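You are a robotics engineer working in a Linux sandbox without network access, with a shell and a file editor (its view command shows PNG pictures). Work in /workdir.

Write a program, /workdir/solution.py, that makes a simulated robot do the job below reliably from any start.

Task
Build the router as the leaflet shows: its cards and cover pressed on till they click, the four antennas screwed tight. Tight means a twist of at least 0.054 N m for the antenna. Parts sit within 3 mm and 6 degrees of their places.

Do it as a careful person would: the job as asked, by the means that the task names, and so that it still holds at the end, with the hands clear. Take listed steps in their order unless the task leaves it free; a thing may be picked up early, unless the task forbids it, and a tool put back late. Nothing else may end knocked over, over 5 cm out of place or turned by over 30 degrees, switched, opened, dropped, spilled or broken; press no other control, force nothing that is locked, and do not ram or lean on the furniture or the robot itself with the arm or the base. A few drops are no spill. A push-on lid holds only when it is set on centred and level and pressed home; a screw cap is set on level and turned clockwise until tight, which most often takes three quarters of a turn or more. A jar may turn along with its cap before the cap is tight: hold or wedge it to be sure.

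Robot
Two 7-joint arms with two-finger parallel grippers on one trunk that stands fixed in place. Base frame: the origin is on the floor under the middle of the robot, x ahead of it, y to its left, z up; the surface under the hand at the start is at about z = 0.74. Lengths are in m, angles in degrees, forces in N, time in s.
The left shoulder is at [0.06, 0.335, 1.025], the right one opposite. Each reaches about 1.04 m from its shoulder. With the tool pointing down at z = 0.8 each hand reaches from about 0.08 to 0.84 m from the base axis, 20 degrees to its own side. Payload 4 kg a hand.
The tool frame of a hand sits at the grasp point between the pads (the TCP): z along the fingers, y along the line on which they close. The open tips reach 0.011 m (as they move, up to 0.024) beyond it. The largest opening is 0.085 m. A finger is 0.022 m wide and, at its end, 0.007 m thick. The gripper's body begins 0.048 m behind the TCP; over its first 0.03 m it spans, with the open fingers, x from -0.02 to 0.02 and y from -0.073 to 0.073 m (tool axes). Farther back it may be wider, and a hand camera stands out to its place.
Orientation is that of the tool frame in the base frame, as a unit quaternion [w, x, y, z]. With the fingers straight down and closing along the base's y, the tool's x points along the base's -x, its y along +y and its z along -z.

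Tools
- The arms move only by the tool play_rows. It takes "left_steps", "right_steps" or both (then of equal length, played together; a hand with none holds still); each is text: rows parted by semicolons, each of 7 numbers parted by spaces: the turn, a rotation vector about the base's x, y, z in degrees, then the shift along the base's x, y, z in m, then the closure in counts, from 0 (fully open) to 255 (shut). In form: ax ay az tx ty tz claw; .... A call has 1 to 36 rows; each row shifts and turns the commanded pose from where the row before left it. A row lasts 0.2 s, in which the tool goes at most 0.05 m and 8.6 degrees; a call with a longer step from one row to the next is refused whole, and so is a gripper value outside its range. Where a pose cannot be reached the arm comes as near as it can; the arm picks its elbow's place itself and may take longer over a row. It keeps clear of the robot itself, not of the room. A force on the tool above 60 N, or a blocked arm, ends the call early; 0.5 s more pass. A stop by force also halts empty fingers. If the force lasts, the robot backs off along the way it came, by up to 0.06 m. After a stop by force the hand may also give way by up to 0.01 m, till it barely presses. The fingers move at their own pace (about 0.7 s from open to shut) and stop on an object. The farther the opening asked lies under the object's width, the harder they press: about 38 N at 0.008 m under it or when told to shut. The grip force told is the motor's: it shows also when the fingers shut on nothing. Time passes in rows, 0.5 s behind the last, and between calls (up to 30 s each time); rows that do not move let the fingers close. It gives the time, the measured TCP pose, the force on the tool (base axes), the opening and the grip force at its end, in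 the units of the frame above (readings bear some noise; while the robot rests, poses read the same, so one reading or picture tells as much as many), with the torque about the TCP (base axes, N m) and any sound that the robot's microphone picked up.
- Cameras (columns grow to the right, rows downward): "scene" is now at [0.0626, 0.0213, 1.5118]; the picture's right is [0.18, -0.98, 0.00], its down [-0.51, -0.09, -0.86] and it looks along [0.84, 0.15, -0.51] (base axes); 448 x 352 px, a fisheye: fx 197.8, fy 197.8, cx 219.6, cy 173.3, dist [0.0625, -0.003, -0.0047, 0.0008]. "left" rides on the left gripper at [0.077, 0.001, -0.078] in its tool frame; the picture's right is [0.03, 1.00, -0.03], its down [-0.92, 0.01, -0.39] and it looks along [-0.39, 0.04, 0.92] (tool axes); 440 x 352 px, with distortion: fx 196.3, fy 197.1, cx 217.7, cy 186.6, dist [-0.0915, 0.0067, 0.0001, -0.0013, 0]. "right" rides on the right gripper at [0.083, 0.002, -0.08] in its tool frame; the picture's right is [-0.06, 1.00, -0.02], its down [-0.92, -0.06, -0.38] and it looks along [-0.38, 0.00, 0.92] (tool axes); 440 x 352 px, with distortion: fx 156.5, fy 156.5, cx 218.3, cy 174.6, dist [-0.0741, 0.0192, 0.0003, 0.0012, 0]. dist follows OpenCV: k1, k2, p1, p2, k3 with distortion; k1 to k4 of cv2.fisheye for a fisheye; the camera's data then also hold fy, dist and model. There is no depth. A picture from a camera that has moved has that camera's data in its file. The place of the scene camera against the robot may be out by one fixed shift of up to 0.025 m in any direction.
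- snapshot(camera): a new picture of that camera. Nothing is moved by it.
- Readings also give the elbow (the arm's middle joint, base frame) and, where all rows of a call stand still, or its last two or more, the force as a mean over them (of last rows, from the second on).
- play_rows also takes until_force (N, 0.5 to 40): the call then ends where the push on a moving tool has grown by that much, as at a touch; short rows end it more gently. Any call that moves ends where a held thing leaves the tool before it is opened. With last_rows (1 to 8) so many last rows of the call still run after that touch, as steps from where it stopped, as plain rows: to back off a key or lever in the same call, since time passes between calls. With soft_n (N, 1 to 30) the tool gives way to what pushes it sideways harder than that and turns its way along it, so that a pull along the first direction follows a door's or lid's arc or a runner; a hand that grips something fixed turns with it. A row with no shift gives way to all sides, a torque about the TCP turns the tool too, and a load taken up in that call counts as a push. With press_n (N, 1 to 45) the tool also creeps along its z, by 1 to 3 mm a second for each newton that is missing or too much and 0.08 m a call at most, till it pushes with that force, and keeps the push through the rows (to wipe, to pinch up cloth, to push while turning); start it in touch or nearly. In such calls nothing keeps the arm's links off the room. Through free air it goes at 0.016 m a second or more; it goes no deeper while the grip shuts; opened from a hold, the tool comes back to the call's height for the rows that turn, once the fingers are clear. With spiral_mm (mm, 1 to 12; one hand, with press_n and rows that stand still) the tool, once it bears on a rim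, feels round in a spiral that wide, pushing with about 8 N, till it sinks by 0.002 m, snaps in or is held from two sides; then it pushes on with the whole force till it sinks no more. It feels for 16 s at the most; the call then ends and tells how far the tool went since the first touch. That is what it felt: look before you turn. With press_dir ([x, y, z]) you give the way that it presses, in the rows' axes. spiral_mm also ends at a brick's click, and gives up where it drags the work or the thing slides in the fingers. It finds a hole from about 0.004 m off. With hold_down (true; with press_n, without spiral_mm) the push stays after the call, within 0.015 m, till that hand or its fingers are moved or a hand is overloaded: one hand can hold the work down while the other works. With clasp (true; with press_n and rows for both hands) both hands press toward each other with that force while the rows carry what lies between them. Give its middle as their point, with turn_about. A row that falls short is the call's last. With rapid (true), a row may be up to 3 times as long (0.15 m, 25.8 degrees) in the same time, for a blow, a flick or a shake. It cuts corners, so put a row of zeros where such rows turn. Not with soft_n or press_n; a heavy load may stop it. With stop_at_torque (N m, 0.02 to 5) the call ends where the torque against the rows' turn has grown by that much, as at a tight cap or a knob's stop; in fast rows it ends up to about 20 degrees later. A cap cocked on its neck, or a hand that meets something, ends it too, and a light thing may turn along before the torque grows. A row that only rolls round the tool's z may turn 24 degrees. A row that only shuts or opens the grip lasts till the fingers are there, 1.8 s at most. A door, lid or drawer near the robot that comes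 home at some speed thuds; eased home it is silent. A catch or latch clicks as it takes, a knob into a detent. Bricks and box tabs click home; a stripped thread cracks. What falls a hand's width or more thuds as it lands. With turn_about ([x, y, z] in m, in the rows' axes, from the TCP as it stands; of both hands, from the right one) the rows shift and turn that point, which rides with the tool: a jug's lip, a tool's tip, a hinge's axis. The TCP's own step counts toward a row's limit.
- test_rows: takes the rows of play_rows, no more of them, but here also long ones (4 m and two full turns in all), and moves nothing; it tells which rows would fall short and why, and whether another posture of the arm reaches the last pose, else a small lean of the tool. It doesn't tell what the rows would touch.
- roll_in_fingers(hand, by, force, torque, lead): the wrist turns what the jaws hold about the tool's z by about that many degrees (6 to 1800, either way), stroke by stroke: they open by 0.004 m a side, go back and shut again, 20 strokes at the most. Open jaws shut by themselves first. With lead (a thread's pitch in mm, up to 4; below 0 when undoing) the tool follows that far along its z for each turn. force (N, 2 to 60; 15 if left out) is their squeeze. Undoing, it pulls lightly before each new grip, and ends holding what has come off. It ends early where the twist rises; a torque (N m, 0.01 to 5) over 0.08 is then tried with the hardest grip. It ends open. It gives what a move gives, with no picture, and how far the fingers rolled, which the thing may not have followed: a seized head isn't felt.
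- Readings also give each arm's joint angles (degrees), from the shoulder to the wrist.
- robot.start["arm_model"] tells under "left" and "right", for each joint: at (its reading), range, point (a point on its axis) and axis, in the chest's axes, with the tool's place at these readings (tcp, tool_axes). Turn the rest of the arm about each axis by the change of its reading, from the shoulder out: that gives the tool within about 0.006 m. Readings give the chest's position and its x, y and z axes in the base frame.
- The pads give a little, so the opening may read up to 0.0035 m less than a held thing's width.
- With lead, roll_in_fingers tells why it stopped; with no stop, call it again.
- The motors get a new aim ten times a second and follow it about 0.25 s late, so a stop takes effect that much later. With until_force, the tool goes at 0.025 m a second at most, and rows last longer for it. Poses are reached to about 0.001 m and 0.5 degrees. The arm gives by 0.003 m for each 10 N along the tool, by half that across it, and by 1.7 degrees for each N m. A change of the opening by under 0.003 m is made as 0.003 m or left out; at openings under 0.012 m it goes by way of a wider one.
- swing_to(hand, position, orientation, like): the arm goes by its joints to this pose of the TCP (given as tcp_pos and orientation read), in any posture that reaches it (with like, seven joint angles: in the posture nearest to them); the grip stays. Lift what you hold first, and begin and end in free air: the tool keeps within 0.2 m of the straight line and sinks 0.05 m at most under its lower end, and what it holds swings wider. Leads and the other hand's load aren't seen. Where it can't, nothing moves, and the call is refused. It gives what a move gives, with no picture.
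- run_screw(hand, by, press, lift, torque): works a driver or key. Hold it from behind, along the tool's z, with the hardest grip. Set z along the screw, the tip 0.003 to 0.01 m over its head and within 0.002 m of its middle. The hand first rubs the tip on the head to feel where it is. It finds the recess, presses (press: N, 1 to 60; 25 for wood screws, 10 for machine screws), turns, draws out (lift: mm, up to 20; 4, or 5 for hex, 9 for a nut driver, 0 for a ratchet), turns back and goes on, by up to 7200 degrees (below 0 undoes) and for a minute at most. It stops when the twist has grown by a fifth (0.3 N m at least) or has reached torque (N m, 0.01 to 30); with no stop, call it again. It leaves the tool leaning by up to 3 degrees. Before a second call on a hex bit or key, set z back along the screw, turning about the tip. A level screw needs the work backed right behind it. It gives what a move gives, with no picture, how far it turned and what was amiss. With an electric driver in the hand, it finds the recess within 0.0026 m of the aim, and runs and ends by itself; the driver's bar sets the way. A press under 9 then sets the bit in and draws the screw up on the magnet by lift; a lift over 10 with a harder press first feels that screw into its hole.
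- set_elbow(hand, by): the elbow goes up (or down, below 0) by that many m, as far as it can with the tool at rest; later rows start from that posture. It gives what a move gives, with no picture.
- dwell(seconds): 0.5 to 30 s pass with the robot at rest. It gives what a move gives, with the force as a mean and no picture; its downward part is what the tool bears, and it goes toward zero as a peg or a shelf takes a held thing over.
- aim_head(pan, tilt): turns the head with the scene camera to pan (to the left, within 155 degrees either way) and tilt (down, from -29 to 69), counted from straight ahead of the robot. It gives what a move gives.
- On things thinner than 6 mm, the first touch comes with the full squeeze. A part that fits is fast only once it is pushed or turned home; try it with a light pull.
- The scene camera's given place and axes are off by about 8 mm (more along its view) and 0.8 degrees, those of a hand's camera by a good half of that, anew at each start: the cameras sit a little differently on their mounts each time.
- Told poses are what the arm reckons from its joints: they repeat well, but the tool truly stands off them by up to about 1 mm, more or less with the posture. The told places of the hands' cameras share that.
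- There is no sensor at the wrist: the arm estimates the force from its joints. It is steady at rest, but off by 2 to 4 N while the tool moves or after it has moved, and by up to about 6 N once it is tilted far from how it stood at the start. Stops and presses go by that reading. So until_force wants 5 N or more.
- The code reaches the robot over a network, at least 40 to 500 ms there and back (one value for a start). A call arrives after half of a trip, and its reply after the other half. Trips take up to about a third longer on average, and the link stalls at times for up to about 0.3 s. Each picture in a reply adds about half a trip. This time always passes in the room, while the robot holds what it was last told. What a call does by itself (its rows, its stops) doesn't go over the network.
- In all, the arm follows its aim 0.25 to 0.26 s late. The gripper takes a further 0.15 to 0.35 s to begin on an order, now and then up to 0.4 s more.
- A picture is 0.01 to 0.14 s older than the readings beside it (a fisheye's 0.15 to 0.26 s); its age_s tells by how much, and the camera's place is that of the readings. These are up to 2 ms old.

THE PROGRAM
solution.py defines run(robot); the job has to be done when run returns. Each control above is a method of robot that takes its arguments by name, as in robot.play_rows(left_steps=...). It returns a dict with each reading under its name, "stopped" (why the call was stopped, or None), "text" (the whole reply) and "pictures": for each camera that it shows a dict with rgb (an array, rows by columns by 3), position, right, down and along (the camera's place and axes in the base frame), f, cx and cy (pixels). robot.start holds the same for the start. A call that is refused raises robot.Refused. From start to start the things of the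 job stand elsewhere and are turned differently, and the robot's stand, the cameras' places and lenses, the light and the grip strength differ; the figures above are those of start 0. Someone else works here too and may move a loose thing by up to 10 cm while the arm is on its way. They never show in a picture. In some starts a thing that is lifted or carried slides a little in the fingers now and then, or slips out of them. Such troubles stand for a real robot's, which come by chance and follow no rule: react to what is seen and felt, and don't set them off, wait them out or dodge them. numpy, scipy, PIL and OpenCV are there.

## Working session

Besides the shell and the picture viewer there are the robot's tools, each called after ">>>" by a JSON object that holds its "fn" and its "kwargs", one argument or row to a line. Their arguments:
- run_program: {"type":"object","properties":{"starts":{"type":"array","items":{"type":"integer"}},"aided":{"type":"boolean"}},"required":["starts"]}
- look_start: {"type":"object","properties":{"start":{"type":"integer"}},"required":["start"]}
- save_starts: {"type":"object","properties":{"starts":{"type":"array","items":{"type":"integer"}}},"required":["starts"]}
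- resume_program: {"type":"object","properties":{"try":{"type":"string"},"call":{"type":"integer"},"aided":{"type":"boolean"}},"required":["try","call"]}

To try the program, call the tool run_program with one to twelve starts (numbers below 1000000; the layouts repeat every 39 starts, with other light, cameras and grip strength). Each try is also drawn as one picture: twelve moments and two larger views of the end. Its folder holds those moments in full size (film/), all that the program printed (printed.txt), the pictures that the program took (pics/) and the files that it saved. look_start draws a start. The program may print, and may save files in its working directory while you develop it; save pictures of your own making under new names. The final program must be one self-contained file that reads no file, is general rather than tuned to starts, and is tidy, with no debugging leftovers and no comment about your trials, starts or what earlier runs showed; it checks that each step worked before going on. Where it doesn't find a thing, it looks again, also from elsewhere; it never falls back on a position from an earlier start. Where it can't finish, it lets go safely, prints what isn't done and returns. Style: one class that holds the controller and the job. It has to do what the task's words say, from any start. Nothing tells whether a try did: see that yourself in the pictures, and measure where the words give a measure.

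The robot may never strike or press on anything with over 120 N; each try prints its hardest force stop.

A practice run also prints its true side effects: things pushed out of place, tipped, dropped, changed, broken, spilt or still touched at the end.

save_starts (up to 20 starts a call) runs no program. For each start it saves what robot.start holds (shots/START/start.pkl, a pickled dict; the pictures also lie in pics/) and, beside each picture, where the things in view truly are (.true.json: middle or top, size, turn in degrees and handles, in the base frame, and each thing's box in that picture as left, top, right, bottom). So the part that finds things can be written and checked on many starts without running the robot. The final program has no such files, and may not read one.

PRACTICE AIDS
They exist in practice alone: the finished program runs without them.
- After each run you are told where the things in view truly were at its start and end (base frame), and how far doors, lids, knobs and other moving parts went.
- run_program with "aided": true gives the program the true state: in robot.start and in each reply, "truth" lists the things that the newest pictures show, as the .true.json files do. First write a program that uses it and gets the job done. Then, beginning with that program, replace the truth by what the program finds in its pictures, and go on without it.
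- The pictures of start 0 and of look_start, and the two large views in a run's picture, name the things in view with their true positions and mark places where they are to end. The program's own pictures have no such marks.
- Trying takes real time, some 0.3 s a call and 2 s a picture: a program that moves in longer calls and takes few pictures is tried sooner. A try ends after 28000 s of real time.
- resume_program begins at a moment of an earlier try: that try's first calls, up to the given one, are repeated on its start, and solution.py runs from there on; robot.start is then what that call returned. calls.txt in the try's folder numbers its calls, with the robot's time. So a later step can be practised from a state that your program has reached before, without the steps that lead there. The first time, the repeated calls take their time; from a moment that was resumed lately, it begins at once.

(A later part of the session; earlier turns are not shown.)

```bash
cd /workdir && cat src/e_class.py | head -520
```

```text
# ---------------------------------------------------------------- the controller and the job

INSIDE = ["main board", "blue card", "red card", "yellow card", "small heat sink", "copper heat sink",
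          "light guide", "battery", "fan"]
SIDES = [(0, 0), (10, 30), (10, -30)]
TALL_SIDES = [(0, 0), (45, -25), (45, 25)]


class RouterBuilder:
    """Finds the parts with the hands' cameras and fits them in the leaflet's order."""

    def __init__(self, robot):
        self.robot, self.now, self.clicked = robot, robot.start, False
        self.hand = "right"
        self.arms = {}
        for hand, side in HANDS.items():
            shoulder = np.add(robot.start["arm_model"][hand]["point"][1], robot.start["chest position"]) * 1000
            bracket = inv(self.pose(hand)) @ camera_pose(robot.start["pictures"][hand])
            self.arms[hand] = Record(shoulder=shoulder, bracket=bracket, mount=np.eye(4), aim=self.pose(hand), opening=WIDE,
                                     home=frame((400, 420 * side, 1050)) @ spin(180) @ DOWN, white=None, whiter=None)
        self.scale, self.mat, self.load, self.holders = 0.96, None, None, []
        self.parts = [Record(name=name, sort=sort, pose=None, seat=None, done=not sort.seats, tries=0, ghosts=[], misses=[])
                      for name, sort in KINDS.items() for _ in sort.seats or [None]]
        self.shell = self.parts[0]

    # ------------------------------------------------------------ what is where

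    @property
    def arm(self):
        return self.arms[self.hand]

    @property
    def zoom(self):
        return np.diag([self.scale] * 3 + [1])

    def named(self, *names):
        return [part for part in self.parts if part.name in names]

    def middle(self, part, pose=None):
        return carry(part.pose if pose is None else pose, UP * part.sort.size[2] * self.scale / 2)

    def top(self, part, pose):
        """The corners of a part's top."""
        return carry(pose @ self.zoom @ part.sort.box, CUBE[1::2])

    def likes(self, part, pose):
        """The poses in which a part looks the same as in this one."""
        return np.array([pose @ spin(turn) for turn in range(0, 360, part.sort.repeat)])

    def seat(self, part):
        return self.named(part.sort.base)[0].pose @ frame(np.multiply(part.seat, self.scale))

    def near_seat(self, part, pose, within):
        return bool(part.seat) and norm(self.seat(part)[:2, 3] - self.middle(part, pose)[:2]) < within

    def over(self, box, point):
        """Whether a point is over or under one of the bench's boxes."""
        return np.abs(carry(inv(self.mat @ self.zoom @ box), point)[:2]).max() < 1

    def sits(self, part):
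        """Whether a part lies in its seat, as last seen. What is yet to be made fast may stand a little proud."""
        sort = part.sort
        error = inv(self.seat(part)) @ part.pose
        turn = math.remainder(heading(error[:, 0]), sort.repeat)
        proud = np.sort(self.top(part, error)[:, 2])[2:].mean() - sort.size[2] * self.scale - 2 * bool(sort.fixing)
        limit = min(0.7 * sort.depth, 3.3) + 0.3 * max(part.tries - 1, 0)
        return norm(self.middle(part, error)[:2]) < 3.5 and -6 < proud < limit and tilt(error) < 8 and abs(turn) < 8

    def rolls(self, part):
        """Whether a part is an antenna that lies on its side."""
        return part.name == "antenna" and 60 < tilt(part.pose) < 120

    def others(self, part):
        """The things that may hide a part: all that are known, but for those that it may have been put on."""
        return [other for other in self.parts if other.pose is not None and other is not part
                and not (part.tries and other.name in ("shell", "main board"))]

    def neighbours(self, part, within):
        """The loose parts that lie less than some way from a part, the nearest first."""
        def gap(other):
            return gaps(part.pose @ self.zoom @ part.sort.box[None], other.pose @ self.zoom @ other.sort.box, within)[0]

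        return sorted((other for other in self.parts if other is not part and not other.done and gap(other) < within), key=gap)

    def blocks(self, but=None):
        """The boxes of all that is known to stand on the bench."""
        return [box for part in self.parts if part.pose is not None and part is not but
                for box in part.pose @ self.zoom @ part.sort.blocks]

    def obstacles(self, but=None):
        if self.mat is None:
            return np.array([block((200, 1200), (-900, 900), (0, 900))])
        unseen = [UNSEEN] * all(part.pose is None for part in self.named("antenna"))
        return np.array([self.mat @ self.zoom @ box for box in [TABLE, MAT, *RAILS, *unseen]] + self.holders + self.blocks(but))

    def clearance(self, poses):
        """How near the hand and its load come to anything in these poses."""
        boxes = gripper(self.arm.opening)
        if self.load:
            boxes = np.r_[boxes, inv(self.load.tool) @ self.zoom @ self.load.part.sort.blocks]
        theirs = self.obstacles(self.load and self.load.part)
        if self.mat is not None:
            theirs = np.r_[theirs, [self.mat @ LEAFLET]]
        return gaps(np.array(poses)[:, None] @ boxes, theirs).min()

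    # ------------------------------------------------------------ moving

    def pose(self, hand=None):
        w, x, y, z = self.now[f"{hand or self.hand}_orientation"]
        return frame(np.multiply(self.now[f"{hand or self.hand}_tcp_pos"], 1000),
                     Rotation.from_quat([x, y, z, w]).as_rotvec(degrees=True))

    def width(self):
        return max(self.now[f"{self.hand}_gripper_width"] * 1000, 0)

    def posture(self, hand, pose):
        """The joint angles that give a pose with the elbow up; None if they come near a limit or a straight wrist."""
        upper, fore, wrist = 421, 314, 309.5
        reach = carry(pose, (0, 0, -wrist)) - self.arms[hand].shoulder
        span = norm(reach)
        if not 280 < span < 722 or reach[0] < 220:
            return None
        elbow = math.acos((span ** 2 - upper ** 2 - fore ** 2) / (2 * upper * fore))
        pitch = math.acos(reach[2] / span) - math.atan2(fore * math.sin(elbow), upper + fore * math.cos(elbow))
        pitch, elbow, side = math.degrees(pitch), math.degrees(elbow), HANDS[hand]
        rest = nod(-pitch - elbow) @ spin(-heading(reach)) @ pose
        joints = [-side * heading(reach), pitch, 0, elbow, side * heading(rest[:2, 2]), tilt(rest), -side * heading(rest[2, :2])]
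        return joints if rest[0, 2] > 0.3 and joints[5] < 110 and abs(joints[6]) < 145 else None

    def play(self, poses, slack=6, **options):
        """Moves the working hand through poses, one to a row. Tells whether it got to the last, but for `slack`."""
        arm = self.arm
        claw = round(255 * (1 - arm.opening / WIDE))
        for first in range(0, len(poses), 36):
            rows = []
            for pose in poses[first:first + 36]:
                step, arm.aim = step_between(arm.aim, pose), pose
                rows.append("%.4f %.4f %.4f %.6f %.6f %.6f %d" % (*step[3:], *step[:3] / 1000, claw))
            self.now = self.robot.play_rows(**{f"{self.hand}_steps": ";".join(rows)}, **options)
            self.clicked |= any(sound in str(self.now.get("heard")) for sound in ("snap", "click"))
            if self.load:
                self.load.part.pose = self.pose() @ inv(self.load.tool)
            if self.now["stopped"] or "press_n" in options or norm(step_between(arm.aim, self.pose())) > slack:
                arm.aim = self.pose()
                return False
        return True

    def swing(self, pose):
        """Goes to a pose by the joints, which brings the arm back into its usual posture, if it finds a way."""
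        x, y, z, w = Rotation.from_matrix(pose[:3, :3]).as_quat().tolist()
        with contextlib.suppress(self.robot.Refused):
            self.now = self.robot.swing_to(hand=self.hand, position=(pose[:3, 3] / 1000).tolist(), orientation=[w, x, y, z],
                                           like=self.posture(self.hand, pose))
            self.arm.aim = self.pose() if self.now["stopped"] else pose

    def route(self, start, end, pace=40):
        """Poses along a straight line, on which the wrist rolls the way that keeps it off its stops."""
        ends = []
        for pose in (start, end):
            lean = bend(-UP, pose[:3, 2])
            outward = heading(pose[:3, 3] - self.arm.shoulder)
            roll = heading((spin(-outward) @ frame(turn=-lean) @ pose)[:, 0])
            ends.append(np.r_[pose[:3, 3], lean, outward + roll])
        way = ends[1] - ends[0]
        count = math.ceil(max(norm(way[:3]) / pace, (norm(way[3:6]) + abs(way[6])) / 8.4, 0.5))
        return [frame(at[:3], at[3:6]) @ spin(at[6] + 180) @ DOWN for at in np.linspace(*ends, count + 1)[1:]]

    def shift(self, by, pace=15, **options):
        return self.play(self.route(self.arm.aim, frame(by) @ self.arm.aim, pace), **options)

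    def set_fingers(self, opening):
        self.arm.opening = min(opening, WIDE)
        self.play([self.arm.aim])

    def path(self, goal):
        """The lowest way to a goal, up, across and down, that is clear and within reach."""
        start, best = self.arm.aim, None
        for height in min(start[2, 3], goal[2, 3]) + np.arange(0, 300, 20):
            up, over = (raised(pose, max(height - pose[2, 3], 0)) for pose in (start, goal))
            merit = min(self.clearance([up] + self.route(up, over, 12)), 10)
            merit -= 3 * sum(self.posture(self.hand, pose) is None for pose in [up] + self.route(up, over))
            if best is None or merit > best[0] + 1:
                best = merit, up, over
            if merit == 10:
                break
        corners = [start, *best[1:], goal]
        return [pose for here, there in zip(corners, corners[1:]) if norm(step_between(here, there)) > 1e-3
                for pose in self.route(here, there) + [there]] or [goal]

    def travel(self, goal):
        """Takes the working hand to a pose through free air. Tells whether it got there, with its load."""
        for attempt in range(3):
            joints = self.now[f"{self.hand}_joint angles"]
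            if attempt == 2 or joints[1] < -10 or abs(joints[2]) > 90:
                self.go_home()
            if self.play(self.path(goal), slack=6 if attempt else 2.2):
                return self.holding() or not self.load
            if self.load and not self.holding():
                break
        return False

    def go_home(self):
        """Takes the working hand aside, and its elbow back up."""
        there = self.play(self.path(self.arm.home)) or self.play(self.path(self.arm.home))
        if not there or abs(self.now[f"{self.hand}_joint angles"][2]) > 20:
            self.shift(UP * max(self.arm.home[2, 3] - self.arm.aim[2, 3], 0), 40)
            self.swing(self.arm.home)

    def use(self, hand):
        """Makes a hand the working one; the other gets out of its way."""
        if hand != self.hand:
            self.go_home()
            self.hand = hand

    def line_up(self, target, way):
        """Comes in to a pose from the side of `way`, and again with a better aim while the arm's friction leaves it off."""
        steps = [frame(way * height) @ target for height in (9, 6, 3, 1, 0)]
        for _ in range(4):
            self.play(self.route(self.arm.aim, steps[0]) + steps)
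            error = step_between(target, self.pose())
            aside = error[:3] - way * (way @ error[:3])
            if self.now["stopped"] or norm(aside) < 0.3:
                return
            self.arm.aim = placed(frame(turn=error[3:] * 0.7) @ target, target[:3, 3] + aside * 0.9)

    def feel(self, goal, way, past, pace=1.0):
        """Goes on to `past` beyond a goal unless something is touched. Gives how far short of the goal it ends."""
        short = (self.pose() - goal)[:3, 3] @ way
        while True:
            through = self.shift(-way * (short + past), pace, until_force=6)
            before, short = short, (self.pose() - goal)[:3, 3] @ way
            if through or short < 1.5 or before - short < 0.7:
                return short

    # ------------------------------------------------------------ looking

    def picture(self):
        """A view from the working hand, in which its own fingers are marked as not clear."""
        arm = self.arm
        view = straighten(self.robot.snapshot(camera=self.hand)["pictures"][self.hand])
        view.camera = view.told @ arm.mount
        view.clear &= 1 - cv2.dilate(shadow(view, self.pose() @ gripper(self.width())[:-1]), np.ones((3, 3)))
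        teal = None if arm.whiter is None else self.mat_colour(view)
        view.white = arm.white = arm.white if teal is None else np.float32(teal * arm.whiter)
        return view

    def mat_colour(self, view):
        colours, valid = plan_view(view, self.mat @ frame((0, -38, 0)), 390, 140, 6, view.clear & 1 - shadow(view, self.blocks()))
        return np.median(colours[valid > 0], axis=0) + 1 if valid.sum() > 150 else None

    def vantage(self, point, distance, outward, across, roll):
        """The reachable, free pose nearest to one from which the camera sees a point from a given side."""
        facing = spin(heading(point - self.arm.shoulder))
        for more, farther in sorted(itertools.product(range(-60, 61, 4), range(0, 200, 20)), key=lambda c: abs(c[0]) + c[1] / 8):
            sight = facing @ frame(turn=(across, -outward - more, 0))
            pose = sight @ spin(180 + roll) @ nod(13) @ DOWN
            pose = placed(pose, point + sight[:3, 2] * (distance + farther) - carry(pose, self.arm.bracket[:3, 3]))
            if self.posture(self.hand, pose) and self.clearance([pose]) > 14:
                return pose
        return self.vantage(point, distance, outward, int(across / 3), roll) if across else self.arm.home

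    def look(self, point, distance, outward=0, across=0, roll=0):
        self.arm.opening = WIDE
        self.travel(self.vantage(point, distance, outward, across, roll))
        return self.picture()

    def look_round(self, point, distance, sides):
        """Views of a point from several sides, by the working hand if it is near enough."""
        if norm((point - self.arm.shoulder)[:2]) > 840:
            self.use(min(HANDS, key=lambda hand: norm(point - self.arms[hand].shoulder)))
        return [self.look(point, distance, *side) for side in sides]

    def sights(self, part, pose, views):
        """Pairs each view with the pixels in which nothing known can hide the part. In a socket only its top counts."""
        whole = pose @ self.zoom @ part.sort.box
        boxes = [box for other in self.others(part) for box in other.pose @ self.zoom @ other.sort.blocks]
        sights = [(view, view.clear & 1 - shadow(view, [box for box in boxes if may_hide(box, whole, view.camera[:3, 3])]))
                  for view in views]
        if part.name in INSIDE and self.near_seat(part, pose, 8) and tilt(pose) < 25:
< truncated lines 282-291 >
...2, 3] if self.near_seat(part, pose, 8) else floor
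        return frame((*middle[:2], floor)) @ grounded(pose, part.sort.size * self.scale)

    def trust(self, part, pose):
        """What a sighting is worth.

        It is less inside something else, where the leaflet may stand, where it misled before, or tipped over for no reason.
        """
        middle = self.middle(part, pose)
        core = frame(middle) @ block((-1, 1), (-1, 1), (0, 1))
        fixed = [other.pose @ self.zoom @ other.sort.blocks for other in self.parts if other.done and other is not part]
        doubts = [(0.0, not self.over(TABLE, middle)),
                  (0.4, gaps(core, np.concatenate([*fixed, self.mat @ self.zoom @ [TABLE, MAT]])) < -1),
                  (0.7, gaps(core, self.obstacles(part)) < -1),
                  (0.9, gaps(core, self.mat @ LEAFLET) < -10),
                  (0.85, sum(norm(middle - spot) < 25 for spot in part.ghosts)),
                  (0.88, tilt(pose) > 60 and (not part.tries or self.near_seat(part, pose, 5)))]
        return math.prod(factor ** int(count) for factor, count in doubts)

    def refine(self, part, guess, views):
        """The pose near a guess that matches the views best, after how much they resemble the part there.

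        Outside its seat a part is taken to lie flat, unless the views speak clearly against it and it has something to lean on.
        """
        sort, sights, seated = part.sort, self.sights(part, guess, views), self.near_seat(part, guess, 8)
        hazes = (1.1, 0.5) if seated or part.name == "cover" else (2.2, 1.1, 0.5)
        loose = fit(sort.shape, guess, self.scale, sights, (8, 8, 6, *sort.sway), hazes).pose
        obstacles = self.obstacles(part)
        propped = (gaps(obstacles, loose @ self.zoom @ sort.box, 4.0) < 4).sum() > 1
        found = [(resemblance(sort.shape, loose, self.scale, sights) * (1 if seated or propped else 0.7), loose, 0.03)]
        for seed in (loose, guess):
            flat = self.resting(part, seed)
            upright = np.abs(flat[2, :3]).round()
            spread = np.r_[3 * (1 - upright), np.minimum(3 * upright, sort.sway)] + FIXED
            flat = fit(sort.shape, flat, self.scale, sights, spread, hazes[-2:]).pose
            agrees = norm(self.top(part, loose) - self.top(part, flat), axis=1).max() < 1.7 and tilt(flat) < 45
            free = not seated and gaps(raised(flat, 2) @ self.zoom @ sort.blocks, obstacles).min() > -1
            found.append((resemblance(sort.shape, flat, self.scale, sights), flat, 0.13 if agrees or free else 0.045 * seated))
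            if agrees and found[-1][0] > 0.7:
                break
        score, pose, _ = max(found, key=lambda item: item[0] + item[2])
        return score * self.trust(part, pose), pose

    def examine(self, part, guess, views):
        """Refines a guess. An antenna that lies is also tried end for end; one that stands upside down shows its bore."""
        score, pose = self.refine(part, guess, views)
        if part.name != "antenna":
            return score, pose
        flipped = pose @ frame(UP * part.sort.size[2] * self.scale) @ DOWN
        upright, upended = sorted((pose, flipped), key=tilt)
        if tilt(upright) > 50:
            return max((score, pose), self.refine(part, flipped, views), key=lambda item: item[0])
        end = np.mean([plan_view(view, upended, 4, 4, 4, view.clear)[0] for view in views], axis=(0, 3)).ravel()
        return score, upended if part.tries and end[4] < 0.5 * end[1::2].min() else upright

    def leads(self, part, point, views, faces):
        """Rough poses, with their scores, at which views of a point may show the part on one of so many faces."""
        plane, lyings, found = frame((*point[:2], self.mat[2, 3])), FACES[:faces], []
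        if part.name == "antenna" and faces == 1:
            return spot_rods(views[1:], self.scale, plane, [0])
        if part.name == "antenna":
            lyings, found = FACES[1:2], spot_rods(views, self.scale, plane, range(0, 80, 7))
        known = [other.pose @ self.zoom @ other.sort.box for other in self.others(part)] * (faces == 1 and not part.tries)
        clear = views[0].clear & 1 - shadow(views[0], known)
        for lying, level in itertools.product(lyings, (0, 18) if part.tries else (0,)):
            found += scan(views[0], clear, part.sort, self.scale, raised(plane, level), 140 + part.sort.size.max() / 3, lying)
        return [(score - 0.15 * (norm((self.middle(part, pose) - point)[:2]) / 170) ** 2, pose) for score, pose in found]

    def pick_out(self, part, looks, faces):
        """The best sighting of a part, as (score, pose), in sets of views given with their points."""
        def vacant(pose):
            return all(norm((self.middle(part, pose) - self.middle(twin))[:2]) > 12
                       for twin in self.others(part) if twin.name == part.name)

        leads = [(*lead, views) for point, views in looks for lead in self.leads(part, point, views, faces) if vacant(lead[1])]
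        tried, found = [], [(0, None)]
        for _, guess, views in sorted(leads, key=lambda lead: -lead[0] * self.trust(part, lead[1]) ** 0.3):
            if len(tried) < 3 + 2 * faces and all(norm(step_between(guess, other)) > 15 for other in tried):
                tried.append(guess)
                score, pose = self.examine(part, guess, views)
                found.append((score * vacant(pose), pose))
        return max(found, key=lambda item: item[0])

    def find(self, parts, spots):
        """Looks for parts at some spots of the bench, and for those that aren't there all over it."""
        tall, distance = parts[0].name == "antenna", 225 + 0.45 * parts[-1].sort.size.max()
        areas = [spots] + [[spot] for spot in sorted(SPOTS, key=lambda spot: math.dist(spot, spots[0]))]
        for fair, area in itertools.product((0.47, 0.3), areas):
            points = carry(self.mat, [(*spot, 70 * tall) for spot in area])
            looks = [(point, self.look_round(point, distance, TALL_SIDES if tall else SIDES[:2])) for point in points]
            for (faces, good), part in itertools.product(((1, 0.7), (1, fair), (4, fair)), parts):
                if part.pose is None:
                    score, pose = self.pick_out(part, looks, faces)
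                    part.pose = pose if score > good else None
            parts = [part for part in parts if part.pose is None]
            if not parts:
                return
        raise RuntimeError(f"the {parts[0].name} is nowhere to be seen")

    def locate(self, part):
        """Measures a part's pose from close by, searching for it if it isn't where it was. Gives the views."""
        for _ in range(8):
            point, tall = self.middle(part), part.name == "antenna"
            views = self.look_round(point, 130 + 0.7 * part.sort.size.max(), TALL_SIDES if tall else SIDES)
            score, pose = self.examine(part, part.pose, views)
            if score < (0.55 if self.near_seat(part, pose, 8) else 0.66):
                score, pose = max((score + 0.02, pose), self.pick_out(part, [(point, views)], 4), key=lambda item: item[0])
            if score < 0.53 * 0.8 ** min(len(part.ghosts), 3):
                part.ghosts.append(point)
                part.pose = None
                self.find([part], [carry(inv(self.mat), point)[:2]])
                continue
            part.pose = pose
            if norm(self.middle(part) - point) < 30:
                self.check_neighbours(part, views)
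                return views
        raise RuntimeError(f"the {part.name} can't be made out")

    def check_neighbours(self, part, views):
        """Notes where the loose parts around a part are now, in case they have been moved."""
        for other in self.neighbours(part, 100):
            seen = [resemblance(other.sort.shape, other.pose, self.scale, [sight]) for sight in self.sights(other, other.pose, views)]
            if 0 < max(seen) < 0.4:
                score, pose = self.pick_out(other, [(self.middle(part), views)], 1)
                other.pose = pose if score > 0.6 else other.pose

    def check_base(self, part, views):
        """Measures anew what a part is to sit on, since that has some play. Each view may move it by 1 mm at most."""
        base = self.named(part.sort.base)[0]
        spread = (1, 1, FIXED, FIXED, FIXED, 0.4)
        seen = fit(base.sort.shape, base.pose, self.scale, self.sights(base, base.pose, views), spread, (1.1, 0.5)).pose
        step = twist(inv(base.pose) @ seen)
        step /= max(norm(step / spread) / len(views), 1)
        base.pose = base.pose @ frame(step[:3], step[3:])

    def find_shell(self):
        sort = self.shell.sort
        for point in np.array([(620, 0, 745), (560, -250, 745), (560, 220, 745), (420, 0, 745), (780, -100, 745)]):
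            view = self.look(point, 415)
            view.white = np.float32(np.percentile(view.rgb[view.clear > 0], 95, axis=0))
            sights, found = [(view, view.clear)], [(0, None)]
            for (_, guess), turn in itertools.product(scan(view, view.clear, sort, self.scale, frame(point), 300)[:2], (0, 180)):
                view.white = self.shell_colour(view, guess)
                pose = fit(sort.shape, guess @ spin(turn), self.scale, sights, (10, 10, 20, FIXED, FIXED, 5), (3, 1.5, 0.5)).pose
                found.append((resemblance(sort.shape, pose, self.scale, sights), pose))
            score, pose = max(found, key=lambda item: item[0])
            if score > 0.45:
                self.mat = self.shell.pose = pose
                return
        raise RuntimeError("the router's shell is nowhere to be seen")

    @staticmethod
    def shell_colour(view, pose):
        return np.float32(np.percentile(plan_view(view, raised(pose, DECK), 100, 60, 4, view.clear)[0], 75, axis=(0, 1)))

    def calibrate(self, hand, spread):
        """Views the shell from all round, to learn its pose and size and how the hand's camera really sits."""
        self.use(hand)
        arm, shell = self.arm, self.shell
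        sides = ((280, 0, 0, 0), (230, 10, 0, 90), (220, 10, -35, 30), (200, 30, 0, 0), (220, 10, 35, -30),
                 (230, 10, 0, -90), (160, -15, 0, 0))
        views = [self.look(carry(shell.pose, UP * 20), *side) for side in sides]
        found = fit(shell.sort.shape, shell.pose, self.scale, [(view, view.clear) for view in views], spread,
                    (5, 3, 1.5, 0.5), (5, 5, 8, 0.6, 0.6, 0.6))
        self.mat = shell.pose = found.pose
        self.scale, arm.mount = found.scale, found.shifted
        for view in views:
            view.camera = view.told @ arm.mount
        whites = [self.shell_colour(view, shell.pose) for view in views[:-1]]
        arm.white = whites[0]
        arm.whiter = np.median([white / self.mat_colour(view) for white, view in zip(whites, views)], axis=0)

    # ------------------------------------------------------------ planning

    def holds(self, part, pose, options):
        """For each grip and hand, the best way to hold a part that lies in a pose; with endless cost if there is none."""
        rooms = np.array([2, 3.5, 5.5, 8, 11])
        obstacles = self.obstacles(part)
        obstacles = obstacles[gaps(obstacles, pose @ self.zoom @ part.sort.box, 250.0) < 250]
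        likes, found = self.likes(part, pose), []
        overlap = 7 if pose is part.pose and self.rolls(part) else 2.5
        for grip in options:
            best = {hand: Record(cost=math.inf) for hand in HANDS}
            for like, tool in zip(likes, likes @ grip.tool):
                postures = {hand: self.posture(hand, tool) for hand in HANDS if tool[2, 2] < 0.05 and abs(tool[2, 1]) < 0.6}
                hands = [hand for hand, joints in postures.items() if joints and self.posture(hand, raised(tool, 50))]
                if not hands:
                    continue
                boxes = tool @ np.array([gripper(min(round(grip.width + 2 * room, 1), WIDE)) for room in rooms])
                spare = np.minimum.accumulate(gaps(boxes, obstacles, 1.0).min(1)) + 0.2
                misses = sum(norm((tool - missed)[:3, 3]) < 15 and abs(tool[:, 1] @ missed[:, 1]) > 0.9 for missed in part.misses)
                room = rooms[max((spare > 0).sum() - 2 * misses, 1) - 1]
                cost = (grip.cost / 2 + 25 / room ** 2 + 3 * misses + 6 * max(-spare[0], 0) + awkwardness(tool)
                        - gaps(boxes[0], self.mat @ LEAFLET, 0.0).sum() / 25)
                for hand in hands if spare[0] > -overlap else ():
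                    total = cost + (postures[hand][6] / 130) ** 2 + 0.3 * (hand != self.hand)
                    if total < best[hand].cost:
                        best[hand] = Record(cost=total, hand=hand, grip=grip, pose=like, opening=grip.width + 1.3 * room + 2)
            found += best.values()
        return found

    def rests(self, part, faces):
        """Poses on some of its faces in which a part may be put down, at the best free spot of each half of the mat."""
        size, others = part.sort.size * self.scale, self.obstacles(part)[2:]
        best = []
        for side in (-1, 1):
            places = np.array(list(itertools.product(np.arange(0, 341, 20) * side, range(-140, 41, 20), [0])))
            spots = np.array([self.mat @ frame(place) for place in places])
            room = np.minimum(gaps(spots @ block((-1, 1), (-1, 1), (0, 10)), others, norm(size) / 2 + 35), places[:, 1] + 200)
            choice = np.argmax(room - norm(spots[:, :2, 3] - (600, 0), axis=1) / 20)
            best.append((room[choice], spots[choice]))
        return [spot @ spin(turn) @ grounded(face, size) for room, spot in best if room > max(best[0][0], best[1][0]) - 15
                for face in faces for turn in range(0, 360 if tilt(face) else part.sort.repeat, 45)]

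    def plan(self, part, aside=False):
        """The first of the fewest and easiest moves that bring a part to its seat, or else `aside` to a free spot.

        A part that has fallen over is first stood up at a free spot.
        """
        fallen, options = tilt(part.pose) > 35, grips(part.sort, self.scale)
        if fallen:
            options += [grip for grip in (rod_grips if part.name == "antenna" else corner_grips)(part.sort, self.scale)
                        if gaps(grip.tool @ gripper(grip.width + 4), self.zoom @ part.sort.blocks).min() > 0]
        goals = self.rests(part, FACES[:1]) if aside or fallen else [self.seat(part)]
        holds = [self.holds(part, pose, options) for pose in (part.pose, *goals)]
        if min(first.cost + last.cost for row in holds[1:] for first, last in zip(holds[0], row)) > 11:
            faces = [nod(90) @ spin(turn) for turn in range(0, part.sort.repeat, 90)] if fallen else FACES[:1]
            holds += [self.holds(part, pose, options) for pose in self.rests(part, faces)]
        costs = np.array([[hold.cost for hold in row] for row in holds])
        moves = costs[:, None] + costs + 5
```

```bash
cd /workdir && sed -n 520,770p src/e_class.py
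```

```text
        moves = costs[:, None] + costs + 5
        to_go = np.full(len(holds), math.inf)
        to_go[1:1 + len(goals)] = 0
        for _ in range(3):
            to_go = np.minimum(to_go, (moves.min(2) + to_go).min(1))
        total = moves[0] + to_go[:, None]
        stop, choice = np.unravel_index(total.argmin(), total.shape)
        return Record(first=holds[0][choice], last=holds[stop][choice], seating=stop == 1 and not (aside or fallen),
                      cost=total.min(), cramped=costs[0].min() > 9)

    # ------------------------------------------------------------ handling

    def holding(self):
        return bool(self.load) and abs(self.width() - self.load.width) < 4.5

    def let_go(self, opening, rise):
        self.load = None
        self.set_fingers(opening)
        self.shift(rising(self.arm.aim) * rise)

    def straddle(self, part, goal):
        """Lowers the open fingers round a part. Gives how far short of the goal they end.

        Round a lying antenna they go down till they bear; if one is stopped early, they roll the antenna clear.
        """
        way = rising(goal)
        if self.feel(goal, way, 3 * self.rolls(part), 2) > 4 and self.rolls(part):
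            across = np.cross(UP, np.cross(goal[:3, 1], UP)) * 14
            boxes, obstacles = raised(goal, 3) @ gripper(self.arm.opening), self.obstacles(part)
            aside = max((across, -across), key=lambda by: gaps(frame(by) @ boxes, obstacles, 0.0).sum() - by[0] / 100)
            self.shift(aside, 2, press_n=7, press_dir=[0, 0, -1])
        return (self.pose() - goal)[:3, 3] @ way

    def take(self, part, hold, views):
        """Picks a part up, after a last look that it still lies there. Tells whether the fingers got hold of it."""
        self.use(hold.hand)
        part.pose, grip = hold.pose, hold.grip
        way, bite = rising(part.pose @ grip.tool), part.sort.size[2] - part.sort.lows[0]
        self.arm.opening = min(hold.opening, WIDE)
        goal = part.pose @ grip.tool
        if self.travel(frame(way * (bite + 22)) @ goal):
            view = self.picture()
            pose = min(self.likes(part, self.refine(part, part.pose, views + [view])[1]), key=lambda like: norm(like - hold.pose))
            score = resemblance(part.sort.shape, pose, self.scale, self.sights(part, pose, [view]))
            lenience = 1 + len(part.ghosts) / 2
            if score < 0.3 / lenience or norm((pose @ grip.tool - goal)[:3, 3]) > 6 * min(lenience, 2):
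                return False
            part.pose, goal = pose, pose @ grip.tool
            self.line_up(frame(way * (bite + 6)) @ goal, way)
            if self.straddle(part, goal) < max(2.2, 0.35 * bite):
                self.set_fingers(0)
                error = twist(inv(goal) @ self.pose()) * (1, 0, 1, 0, 1, 0)
                self.load = Record(part=part, width=grip.width, tool=grip.tool @ frame(error[:3], error[3:]))
                if self.holding():
                    self.shift(UP * 30, 8)
                    return True
            self.let_go(hold.opening, bite + 14)
        part.misses.append(goal)
        return False

    def lower(self, part, hold):
        """Lowers the load into its seat, feeling round for it if it comes down on the rim. Tells whether it went in."""
        depth, turn = part.sort.depth * self.scale, spin(round(heading((inv(self.seat(part)) @ hold.pose)[:, 0]) / 15) * 15)
        if not self.travel(raised(self.seat(part) @ turn @ self.load.tool, depth + 12)):
            return False
        self.check_base(part, [self.picture()])
        goal = self.seat(part) @ turn @ self.load.tool
        enough = 0.4 * depth + (1.1 if part.sort.fixing else 0.4)
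        self.line_up(raised(goal, depth + 2.5), UP)
        if self.feel(goal, UP, 5) > enough and self.holding():
            self.play([self.arm.aim] * 3, press_n=8, spiral_mm=3, press_dir=[0, 0, -1])
        return (self.pose() - goal)[2, 3] < enough + 0.3

    def set_down(self, pose):
        """Carries the load to a pose on the bench and lowers it till it bears. Tells whether it got there."""
        goal = pose @ self.load.tool
        return self.travel(raised(goal, 12)) and self.feel(goal, UP, 10) < 5

    def put(self, plan):
        """Carries the load to its seat or to a free spot and leaves it there; failing that, where it was taken from."""
        part, hold = self.load.part, plan.last
        for _ in range(3):
            if not self.holding() or (self.lower(part, hold) if plan.seating else self.set_down(hold.pose)):
                break
        if self.holding() and norm((part.pose - hold.pose)[:3, 3]) > 18:
            self.set_down(plan.first.pose)
        if self.holding():
            self.let_go(min(hold.opening, hold.grip.width + 9), part.sort.size[2] - part.sort.lows[0] + 20)
        else:
            self.load = None
            part.pose = self.resting(part, part.pose)

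    def move(self, part, plan, views):
        if plan.cost < math.inf and self.take(part, plan.first, views):
            part.tries, part.ghosts, self.clicked = part.tries + 1, [], False
            self.put(plan)
        else:
            part.ghosts.append(self.middle(part))

    def press(self, part, forces):
        """Presses on a part with the shut fingertips, with one force after another till it clicks. Gives how proud it stands."""
        top = self.top(part, part.pose).mean(0)
        for lean, hand in sorted(itertools.product(range(0, 50, 5), HANDS), key=lambda c: c[0] + 22 * (c[1] != self.hand)):
            pose = spin(heading(top - self.arms[hand].shoulder) + 180) @ nod(lean) @ DOWN
            pose = placed(pose, top - carry(pose, (-min(lean, 11), 0, fingertip(0))))
            if self.posture(hand, pose) and self.posture(hand, raised(pose, 30)):
                break
        self.use(hand)
        self.arm.opening = 0
        if self.travel(raised(pose, 14)) and self.feel(pose, UP, 6, 1.5) < 7:
            for force in forces:
                self.play([self.arm.aim] * 6, press_n=force, press_dir=[0, 0, -1])
                if self.clicked:
                    break
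            for _ in range(8):
                if part.sort.fixing == "click" and not self.clicked and norm(self.now[f"{hand}_ft_force"]) < 53:
                    self.shift(-UP * 1.5)
        proud = (self.pose() - pose)[2, 3]
        for _ in range(3):
            if (self.pose() - pose)[2, 3] < 20:
                self.shift(UP * 40)
        return proud

    def turn(self, poses, angle):
        """Turns an antenna clockwise, stroke by stroke through these poses, in a grip that slips once it is tight."""
        self.arm.opening = 26
        middle = len(poses) // 2
        if not self.travel(raised(poses[middle], 40)):
            return False
        self.line_up(raised(poses[middle], 30), UP)
        reached = self.feel(poses[middle], UP, 0, 4) < 4
        if reached:
            self.play(poses[middle::-1])
            for _ in range(math.ceil(angle / 8.4 / (len(poses) - 1))):
                self.set_fingers(12 * self.scale - 3)
                self.play(poses[1:])
                self.set_fingers(22)
                self.play(poses[-2::-1])
        self.shift(UP * 45)
        return reached

    def strokes(self, part):
        """The hand, and its poses, for the longest clockwise stroke on an antenna that stands on its stud."""
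        obstacles, found = self.obstacles(part), []
        for hand, grip in itertools.product(HANDS, grips(part.sort, self.scale)):
            facing = frame(part.pose[:3, 3]) @ spin(heading(part.pose[:3, 3] - self.arms[hand].shoulder) + 180)
            poses = []
            for turn in np.arange(4.2, 110, 8.4):
                ends = np.array([facing @ spin(sign * turn) @ grip.tool for sign in (1, -1)])
                if not all(self.posture(hand, raised(end, 15)) for end in ends) or gaps(ends[:, None] @ gripper(26), obstacles).min() < 5:
                    break
                poses = [ends[0], *poses, ends[1]]
            found.append((len(poses) - 2 * awkwardness(grip.tool) - 3 * (hand != self.hand), hand, poses))
        return max(found, key=lambda item: item[0])[1:]

    def screw(self, part):
        """Screws an antenna on till its top, felt between turns, sinks no more. Tells whether it went down and came tight."""
        hand, poses = self.strokes(part)
        self.use(hand)
        heights = [0, self.press(part, [8])]
        for angle in (1200, 450, 450, 450):
            self.use(hand)
            if abs(heights[-1]) < 8 and poses and self.turn(poses, angle):
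                heights.append(self.press(part, [8]))
                if 1 < max(heights) - heights[-1] < 8 and abs(heights[-2] - heights[-1]) < 0.35:
                    return True
        return False

    def fasten(self, part):
        """Makes a part fast in its seat. Tells whether it came tight, clicked or went down, as befits its kind."""
        if part.sort.fixing == "screw":
            return self.screw(part)
        proud = self.press(part, [22, 30, 38, 45]) if part.sort.fixing else 0
        return self.clicked if part.sort.fixing == "click" else proud < 2.2

    # ------------------------------------------------------------ the job

    def install(self, part):
        """Brings a part to its seat and makes it fast, going by where it is seen to be before each move."""
        self.clicked, part.done = part.done, False
        for _ in range(10):
            views = self.locate(part)
            if self.near_seat(part, part.pose, 30):
                self.check_base(part, views)
            if self.sits(part):
                part.pose = self.resting(part, part.pose)
                part.done = self.fasten(part)
                if part.done:
                    return
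                views = self.locate(part)
                if part.name == "antenna" and self.sits(part):
                    return
            plan = self.plan(part)
            crowd = [other for other in self.neighbours(part, 25) if not other.tries and len(other.misses) < 2]
            if plan.cramped and crowd:
                views = self.locate(crowd[0])
                self.move(crowd[0], self.plan(crowd[0], aside=True), views)
                crowd[0].tries += 1
            else:
                self.move(part, plan, views)
        raise RuntimeError(f"the {part.name} won't go into its place")

    def install_all(self, name):
        for seat in KINDS[name].seats:
            part = min((part for part in self.named(name) if not part.seat), key=lambda part: norm((part.pose - self.mat)[:2, 3]))
            part.seat = seat
            self.install(part)

    def check_inside(self):
        """Looks once more, before the cover hides them, that the parts are still in their seats."""
        views = self.look_round(self.middle(self.shell), 210, SIDES)
        for part in self.named(*INSIDE[1:]):
            score, pose = self.refine(part, part.pose, views)
            if score < 0.35 or not self.near_seat(part, pose, 5):
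                self.install(part)

    def survey(self):
        for self.hand in ("left", "right"):
            self.swing(self.arm.home)
        self.find_shell()
        self.calibrate("right", (10, 10, 15, FIXED, FIXED, 3, 4))
        self.calibrate("left", (1, 1, 0.5, FIXED, FIXED, 0.3))
        self.find(self.named("antenna"), [(-290, 30)])
        self.holders = [part.pose @ HOLDER for part in self.named("antenna")]
        self.find(self.named("cover"), [(-280, -80)])
        self.use("right")
        self.find(self.named(*INSIDE), [(240, 90), (400, 90), (400, -110), (240, -110), (50, -150)])

    def build(self):
        try:
            self.survey()
            for name in INSIDE:
                self.install_all(name)
            self.check_inside()
            self.install_all("cover")
            self.install_all("antenna")
        except (RuntimeError, self.robot.Refused) as trouble:
            print(f"Stopped: {trouble}.")
            if self.holding():
                self.feel(raised(self.arm.aim, -300), UP, 0, 3)
                self.let_go(self.load.width + 10, 40)
        self.go_home()
        missing = [part.name for part in self.parts if not part.done]
        print("Not done: " + ", ".join(missing) + "." if missing else "The router is built.")


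def run(robot):
    RouterBuilder(robot).build()
```

```bash
cd /workdir && grep -n "" runs/029_start21/printed.txt | sed -n 1,200p | cut -c1-190 | awk '/small/{f=1} f' | head -70
```

```text
(no output)
```

```bash
cd /workdir && ls runs/029_start21 | head; cat sm.py | head -30; head -c 600 runs/029_start21/printed.txt
```

```text
calls.txt
film
film.png
moves.txt
pics
pics.pkl
printed.txt
solution.py
state_1033.pkl
state_139.pkl
# one line per part: compact story
import re,sys
def nums(s): return [float(x) for x in re.findall(r'-?\d+\.?\d*(?:e-?\d+)?',s)]
def short(o):
    if not ALL: o=re.sub(r' (f|sp|h)-?[\d.]+|(?<=ok)\(.*?\)','',o)
    o=re.sub(r'\?{4,}',lambda m:'?%d'%len(m[0]),o)
    return re.sub(r'( [^()]{3,30}?)\1{2,}',lambda m:m[1]+'*%d'%(len(m[0])//len(m[1])),o)[:200]
ALL='-a' in sys.argv
for r in sys.argv[1+ALL:]:
    print('#',r.split('/')[-1]); out='';held=False
    for l in open(r+'/moves.txt'):
        m=re.match(r'\[(\d+) p(\d+) t(\d+)\] +(.*)',l)
        if not m: continue
        t=m[4]; br=re.findall(r'\[(.*?)\]',t)
        if t.startswith('==='):
            if out and (ALL or re.search('[?]|NO|no|SLIP|STOP|FAIL|rest|DROP',out)): print(short(out))
            out=' %s@%s '%(t.split()[2][:4],m[1])
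        elif not out: continue
        elif t.startswith('plan'): out+='noplan ' if 'cost' not in t else t.split(' cost')[0].split()[-1][0].upper()+('' if t.endswith('True') else 'rest')+' '
        elif t.startswith('take'): held=' True' in t; out+='' if held else 'notake '
        elif t.startswith('check_load'):
            v=nums(br[0]); out+='ld%.1f,%.1f '%(v[0],v[1]) if max(map(abs,v[:2]))>1 else ''
        elif t.startswith('feel') and held: out+='f%.1f '%nums(br[0])[2]; held=False
        elif 'spiral' in t: out+='sp%s '%('%.1f'%(1000*nums(br[1])[2]) if 'went' in t else '')
        elif t.startswith('sits'):
            v=nums(br[0]); w=t.split()
            if abs(v[0])+abs(v[1])<30: out+='%s(%.1f %.1f %.1f/%s) '%('ok' if 'True' in t else 'NO',*v,w[-2]) if 'True' not in t or v[2] or max(map(abs,v))>1 else 'ok '
        elif t.startswith('height'): out+='h%.1f '%nums(t)[0]
        elif t.startswith('DROP'): out+='DROP '
        elif t.startswith('pick_out'): out=out.rstrip()+'? '
The router is built.
wall 3633 sim 2587 pics 287
```

```bash
cd /workdir && awk '/=== .*small/{f=1} f' runs/029_start21/moves.txt | grep -v "pick_out\| move \|travel" | cut -c1-200 | head -60; awk '/=== .*small/{f=1} f' runs/029_start21/moves.txt | grep "pick_out" | cut -c1-170 | head -14
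```

```text
[270 p80 t544] === install small heat sink wall 964
[276 p83 t556] refine small heat sink 0.27 3 [ 442. -180.  748.] err [-273.1  130.6    2.8] yaw -13.0 tilt 90.0/0
[276 p83 t556] refine small heat sink 0.00 3 [ 576. -318.  756.] err [-139.3   -7.3   10.6] yaw -16.0 tilt 90.0/0
[276 p83 t556] refine small heat sink 0.03 3 [ 469. -228.  729.] err [-239.6   85.8   -9.7] yaw 3.7 tilt 23.4/0
[276 p83 t556] refine small heat sink 0.18 3 [ 492. -293.  756.] err [-217.    25.4   10.6] yaw -8.6 tilt 90.0/0
[276 p83 t556] refine small heat sink 0.15 3 [ 470. -243.  737.] err [-238.5   68.2   -0.5] yaw -1.9 tilt 0.0/0
[276 p83 t556] refine small heat sink 0.00 3 [ 562. -319.  756.] err [-139.3   -6.3   10.6] yaw -6.0 tilt 90.0/0
[276 p83 t556] refine small heat sink 0.09 3 [ 519. -290.  756.] err [-187.3   13.9   10.6] yaw -1.7 tilt 90.0/0
[276 p83 t556] refine small heat sink 0.18 3 [ 474. -284.  737.] err [-234.1   27.    -0.5] yaw -5.9 tilt 0.0/0
[276 p83 t556] refine small heat sink 0.25 3 [ 439. -294.  748.] err [-262.    17.4    2.8] yaw -9.8 tilt 90.0/0
[276 p83 t556] refine small heat sink 0.17 3 [ 472. -270.  737.] err [-235.6   41.    -0.5] yaw -4.7 tilt 0.0/0
[276 p83 t556] refine small heat sink 0.07 3 [417. -38. 748.] err [-298.3  272.5    2.8] yaw 41.7 tilt 90.0/0
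[276 p83 t556] refine small heat sink 0.18 3 [ 525. -298.  743.] err [-180.5    5.7   -0.9] yaw -23.5 tilt 82.8/0
[280 p85 t570] refine small heat sink 0.32 2 [ 420. -222.  737.] err [-287.9   89.    -0.5] yaw -9.5 tilt 0.0/0
[280 p85 t570] refine small heat sink 0.26 2 [ 418. -196.  737.] err [-290.2  114.9   -0.5] yaw -10.2 tilt 0.0/0
[280 p85 t570] refine small heat sink 0.25 2 [ 429. -310.  737.] err [-278.5    0.5   -0.5] yaw -10.6 tilt 0.0/0
[280 p85 t570] refine small heat sink 0.28 2 [ 494. -296.  745.] err [-213.7   14.8    7.2] yaw -11.3 tilt 0.0/0
[280 p85 t570] refine small heat sink 0.21 2 [ 542. -321.  730.] err [-168.4   -8.6   -8. ] yaw -2.5 tilt 17.7/0
[280 p85 t570] refine small heat sink 0.32 2 [ 420. -222.  737.] err [-287.9   89.    -0.5] yaw -9.5 tilt 0.0/0
[280 p85 t570] refine small heat sink 0.26 2 [ 418. -196.  737.] err [-290.2  114.9   -0.5] yaw -10.2 tilt 0.0/0
[280 p85 t570] refine small heat sink 0.25 2 [ 429. -310.  737.] err [-278.5    0.5   -0.5] yaw -10.6 tilt 0.0/0
[280 p85 t570] refine small heat sink 0.28 2 [ 494. -296.  745.] err [-213.7   14.8    7.2] yaw -11.3 tilt 0.0/0
[280 p85 t570] refine small heat sink 0.21 2 [ 542. -321.  730.] err [-168.4   -8.6   -8. ] yaw -2.5 tilt 17.7/0
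[280 p85 t570] refine small heat sink 0.00 2 [ 578. -320.  756.] err [-136.7  -10.4   10.6] yaw -6.0 tilt 90.0/0
[280 p85 t570] refine small heat sink 0.00 2 [ 564. -321.  756.] err [-136.7   -8.7   10.6] yaw -6.0 tilt 90.0/0
[280 p85 t570] refine small heat sink 0.07 2 [ 426. -204.  748.] err [-274.9  108.     2.8] yaw -10.9 tilt 90.0/0
[280 p85 t570] refine small heat sink 0.10 2 [ 419. -134.  748.] err [-281.8  177.8    2.8] yaw -12.4 tilt 90.0/0
[280 p85 t570] refine small heat sink 0.32 2 [ 420. -222.  737.] err [-287.9   89.    -0.5] yaw -9.5 tilt 0.0/0
[280 p85 t570] refine small heat sink 0.26 2 [ 418. -196.  737.] err [-290.2  114.9   -0.5] yaw -10.2 tilt 0.0/0
[280 p85 t570] refine small heat sink 0.43 2 [ 445. -212.  748.] err [-269.8   98.5    2.8] yaw -7.2 tilt 90.0/0
[280 p85 t570] refine small heat sink 0.25 2 [ 429. -310.  737.] err [-278.5    0.5   -0.5] yaw -10.6 tilt 0.0/0
[280 p85 t570] refine small heat sink 0.13 2 [ 419. -139.  748.] err [-281.3  172.2    2.8] yaw 27.7 tilt 90.0/0
[280 p85 t570] refine small heat sink 0.40 2 [ 436. -123.  748.] err [-278.7  187.6    2.8] yaw 3.4 tilt 90.0/0
[280 p85 t570] refine small heat sink 0.48 2 [ 441. -211.  752.] err [-266.5  100.1   -0.5] yaw -10.7 tilt 180.0/0
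[286 p88 t586] refine small heat sink 0.25 3 [ 442. -209.  752.] err [-265.9  101.8   -0.5] yaw -10.2 tilt 180.0/0
[286 p88 t586] refine small heat sink 0.00 3 [ 563. -321.  756.] err [-138.1   -8.6   10.6] yaw -6.0 tilt 90.0/0
[286 p88 t586] refine small heat sink 0.00 3 [ 576. -322.  759.] err [-132.4  -10.7    7.2] yaw -6.0 tilt 180.0/0
[286 p88 t586] refine small heat sink 0.00 3 [ 562. -320.  756.] err [-139.1   -7.6   10.6] yaw -6.0 tilt 90.0/0
[286 p88 t586] refine small heat sink 0.18 3 [ 493. -297.  756.] err [-215.9   21.2   10.6] yaw -10.0 tilt 90.0/0
[286 p88 t586] refine small heat sink 0.23 3 [ 474. -282.  737.] err [-233.8   28.9   -0.5] yaw -7.5 tilt 0.0/0
[286 p88 t586] refine small heat sink 0.24 3 [ 472. -257.  737.] err [-235.6   54.    -0.5] yaw -13.2 tilt 0.0/0
[286 p88 t586] refine small heat sink 0.17 3 [ 460. -139.  737.] err [-248.1  172.    -0.5] yaw -15.8 tilt 0.0/0
[286 p88 t586] refine small heat sink 0.05 3 [ 519. -295.  756.] err [-187.5    8.7   10.6] yaw -1.0 tilt 90.0/0
[286 p88 t586] refine small heat sink 0.27 3 [ 533. -321.  747.] err [-173.6  -10.9   -5.1] yaw 0.2 tilt 163.1/0
[286 p88 t586] refine small heat sink 0.19 3 [ 524. -298.  748.] err [-182.3    6.5    4.6] yaw -26.4 tilt 80.2/0
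[286 p88 t586] refine small heat sink 0.24 3 [ 434. -124.  752.] err [-274.3  187.4   -0.5] yaw -9.2 tilt 180.0/0
[290 p90 t600] refine small heat sink 0.28 2 [ 431. -330.  737.] err [-276.9  -19.3   -0.5] yaw -11.0 tilt 0.0/0
[290 p90 t600] refine small heat sink 0.25 2 [ 419. -213.  737.] err [-289.2   98.2   -0.5] yaw -11.5 tilt 0.0/0
[290 p90 t600] refine small heat sink 0.35 2 [ 434. -357.  737.] err [-274.1  -46.3   -0.5] yaw -9.8 tilt 0.0/0
[290 p90 t600] refine small heat sink 0.00 2 [ 319. -256.  737.] err [-389.    55.4   -0.5] yaw -16.3 tilt 0.0/0
[290 p90 t600] refine small heat sink 0.00 2 [ 351. -249.  737.] err [-356.6   62.4   -0.5] yaw -15.1 tilt 0.0/0
[290 p90 t600] refine small heat sink 0.28 2 [ 431. -330.  737.] err [-276.9  -19.3   -0.5] yaw -11.0 tilt 0.0/0
[290 p90 t600] refine small heat sink 0.25 2 [ 419. -213.  737.] err [-289.2   98.2   -0.5] yaw -11.5 tilt 0.0/0
[290 p90 t600] refine small heat sink 0.35 2 [ 434. -357.  737.] err [-274.1  -46.3   -0.5] yaw -9.8 tilt 0.0/0
[290 p90 t600] refine small heat sink 0.00 2 [ 319. -256.  737.] err [-389.    55.4   -0.5] yaw -16.3 tilt 0.0/0
[290 p90 t600] refine small heat sink 0.00 2 [ 351. -249.  737.] err [-356.6   62.4   -0.5] yaw -15.1 tilt 0.0/0
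[290 p90 t600] refine small heat sink 0.00 2 [ 565. -324.  756.] err [-136.1  -11.5   10.6] yaw -6.0 tilt 90.0/0
[290 p90 t600] refine small heat sink 0.00 2 [ 565. -322.  756.] err [-136.1   -9.8   10.6] yaw -6.0 tilt 90.0/0
[290 p90 t600] refine small heat sink 0.00 2 [ 576. -323.  759.] err [-132.3  -11.5    7.2] yaw -6.0 tilt 180.0/0
[290 p90 t600] refine small heat sink 0.00 2 [ 576. -323.  745.] err [-132.3  -11.5    7.2] yaw -6.0 tilt 0.0/0
[276 p83 t556] pick_out small heat sink 0.25
[280 p85 t570] pick_out small heat sink 0.32
[280 p85 t570] pick_out small heat sink 0.32
[280 p85 t570] pick_out small heat sink 0.48
[286 p88 t586] pick_out small heat sink 0.27
[290 p90 t600] pick_out small heat sink 0.35
[290 p90 t600] pick_out small heat sink 0.35
[290 p90 t600] pick_out small heat sink 0.41
[294 p92 t610] pick_out small heat sink 0.48
[294 p92 t610] pick_out small heat sink 0.48
[300 p95 t623] pick_out small heat sink 0.31
[304 p97 t635] pick_out small heat sink 0.42
[304 p97 t635] pick_out small heat sink 0.42
[304 p97 t635] pick_out small heat sink 0.42
```

```bash
cd /workdir && cat t34.py; cat runs/029_start21/printed.txt; ls runs/029_start21; grep -n "small" runs/029_start21/moves.txt | head -20 | cut -c1-200
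```

```text
# t34.py run:pic[:name] ... whole pictures with the believed boxes
from lab import *
ims=[];tags=[];C={}
for a in sys.argv[1:]:
    r,ps,*nm=a.split(':'); L=C[r]=C.get(r) or pics(r)
    for n in map(int,ps.split(',')):
        b=builder(L[n]); v=review(L[n]); im=np.clip(v.rgb/np.percentile(v.rgb,98)*240,0,255).astype(np.uint8).copy()
        for p in b.parts:
            if p.pose is not None and nm and nm[0] in p.name:
                cv2.polylines(im,[cv2.convexHull(project(v,carry(p.pose@b.zoom@p.sort.box,CUBE*1.2)).astype(np.int32))],True,(255,0,255),1)
        ims.append(im); tags.append(r[-7:]+' %d'%n)
sheet(ims,3,(500,400),'v/a.png',tags)
The router is built.
wall 3633 sim 2587 pics 287
calls.txt
film
film.png
moves.txt
pics
pics.pkl
printed.txt
solution.py
state_1033.pkl
state_139.pkl
state_175.pkl
state_207.pkl
state_270.pkl
state_531.pkl
state_558.pkl
state_582.pkl
state_618.pkl
state_653.pkl
state_689.pkl
state_740.pkl
state_80.pkl
state_842.pkl
state_942.pkl
112:[68 p30 t145] refine small heat sink 0.59 2 [ 805. -257.  745.] 
113:[68 p30 t145] refine small heat sink 0.27 2 [ 699. -306.  737.] 
114:[68 p30 t145] refine small heat sink 0.36 2 [ 505. -302.  745.] 
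115:[68 p30 t145] refine small heat sink 0.30 2 [ 794. -237.  745.] 
116:[68 p30 t145] refine small heat sink 0.24 2 [842. -96. 737.] 
117:[68 p30 t145] pick_out small heat sink 0.59
118:[68 p30 t145] refine small heat sink 0.59 2 [ 805. -257.  745.] 
119:[68 p30 t145] refine small heat sink 0.27 2 [ 699. -306.  737.] 
120:[68 p30 t145] refine small heat sink 0.36 2 [ 505. -302.  745.] 
121:[68 p30 t145] refine small heat sink 0.30 2 [ 794. -237.  745.] 
122:[68 p30 t145] refine small heat sink 0.24 2 [842. -96. 737.] 
123:[68 p30 t145] pick_out small heat sink 0.59
124:[68 p30 t145] refine small heat sink 0.59 2 [ 805. -257.  745.] 
125:[68 p30 t145] refine small heat sink 0.27 2 [ 699. -306.  737.] 
126:[68 p30 t145] refine small heat sink 0.36 2 [ 505. -302.  745.] 
127:[68 p30 t145] refine small heat sink 0.30 2 [ 794. -237.  745.] 
128:[68 p30 t145] refine small heat sink 0.24 2 [842. -96. 737.] 
129:[68 p30 t145] pick_out small heat sink 0.59
130:[68 p30 t145] refine small heat sink 0.27 2 [ 699. -306.  737.] 
131:[68 p30 t145] refine small heat sink 0.36 2 [ 505. -302.  745.] 
```

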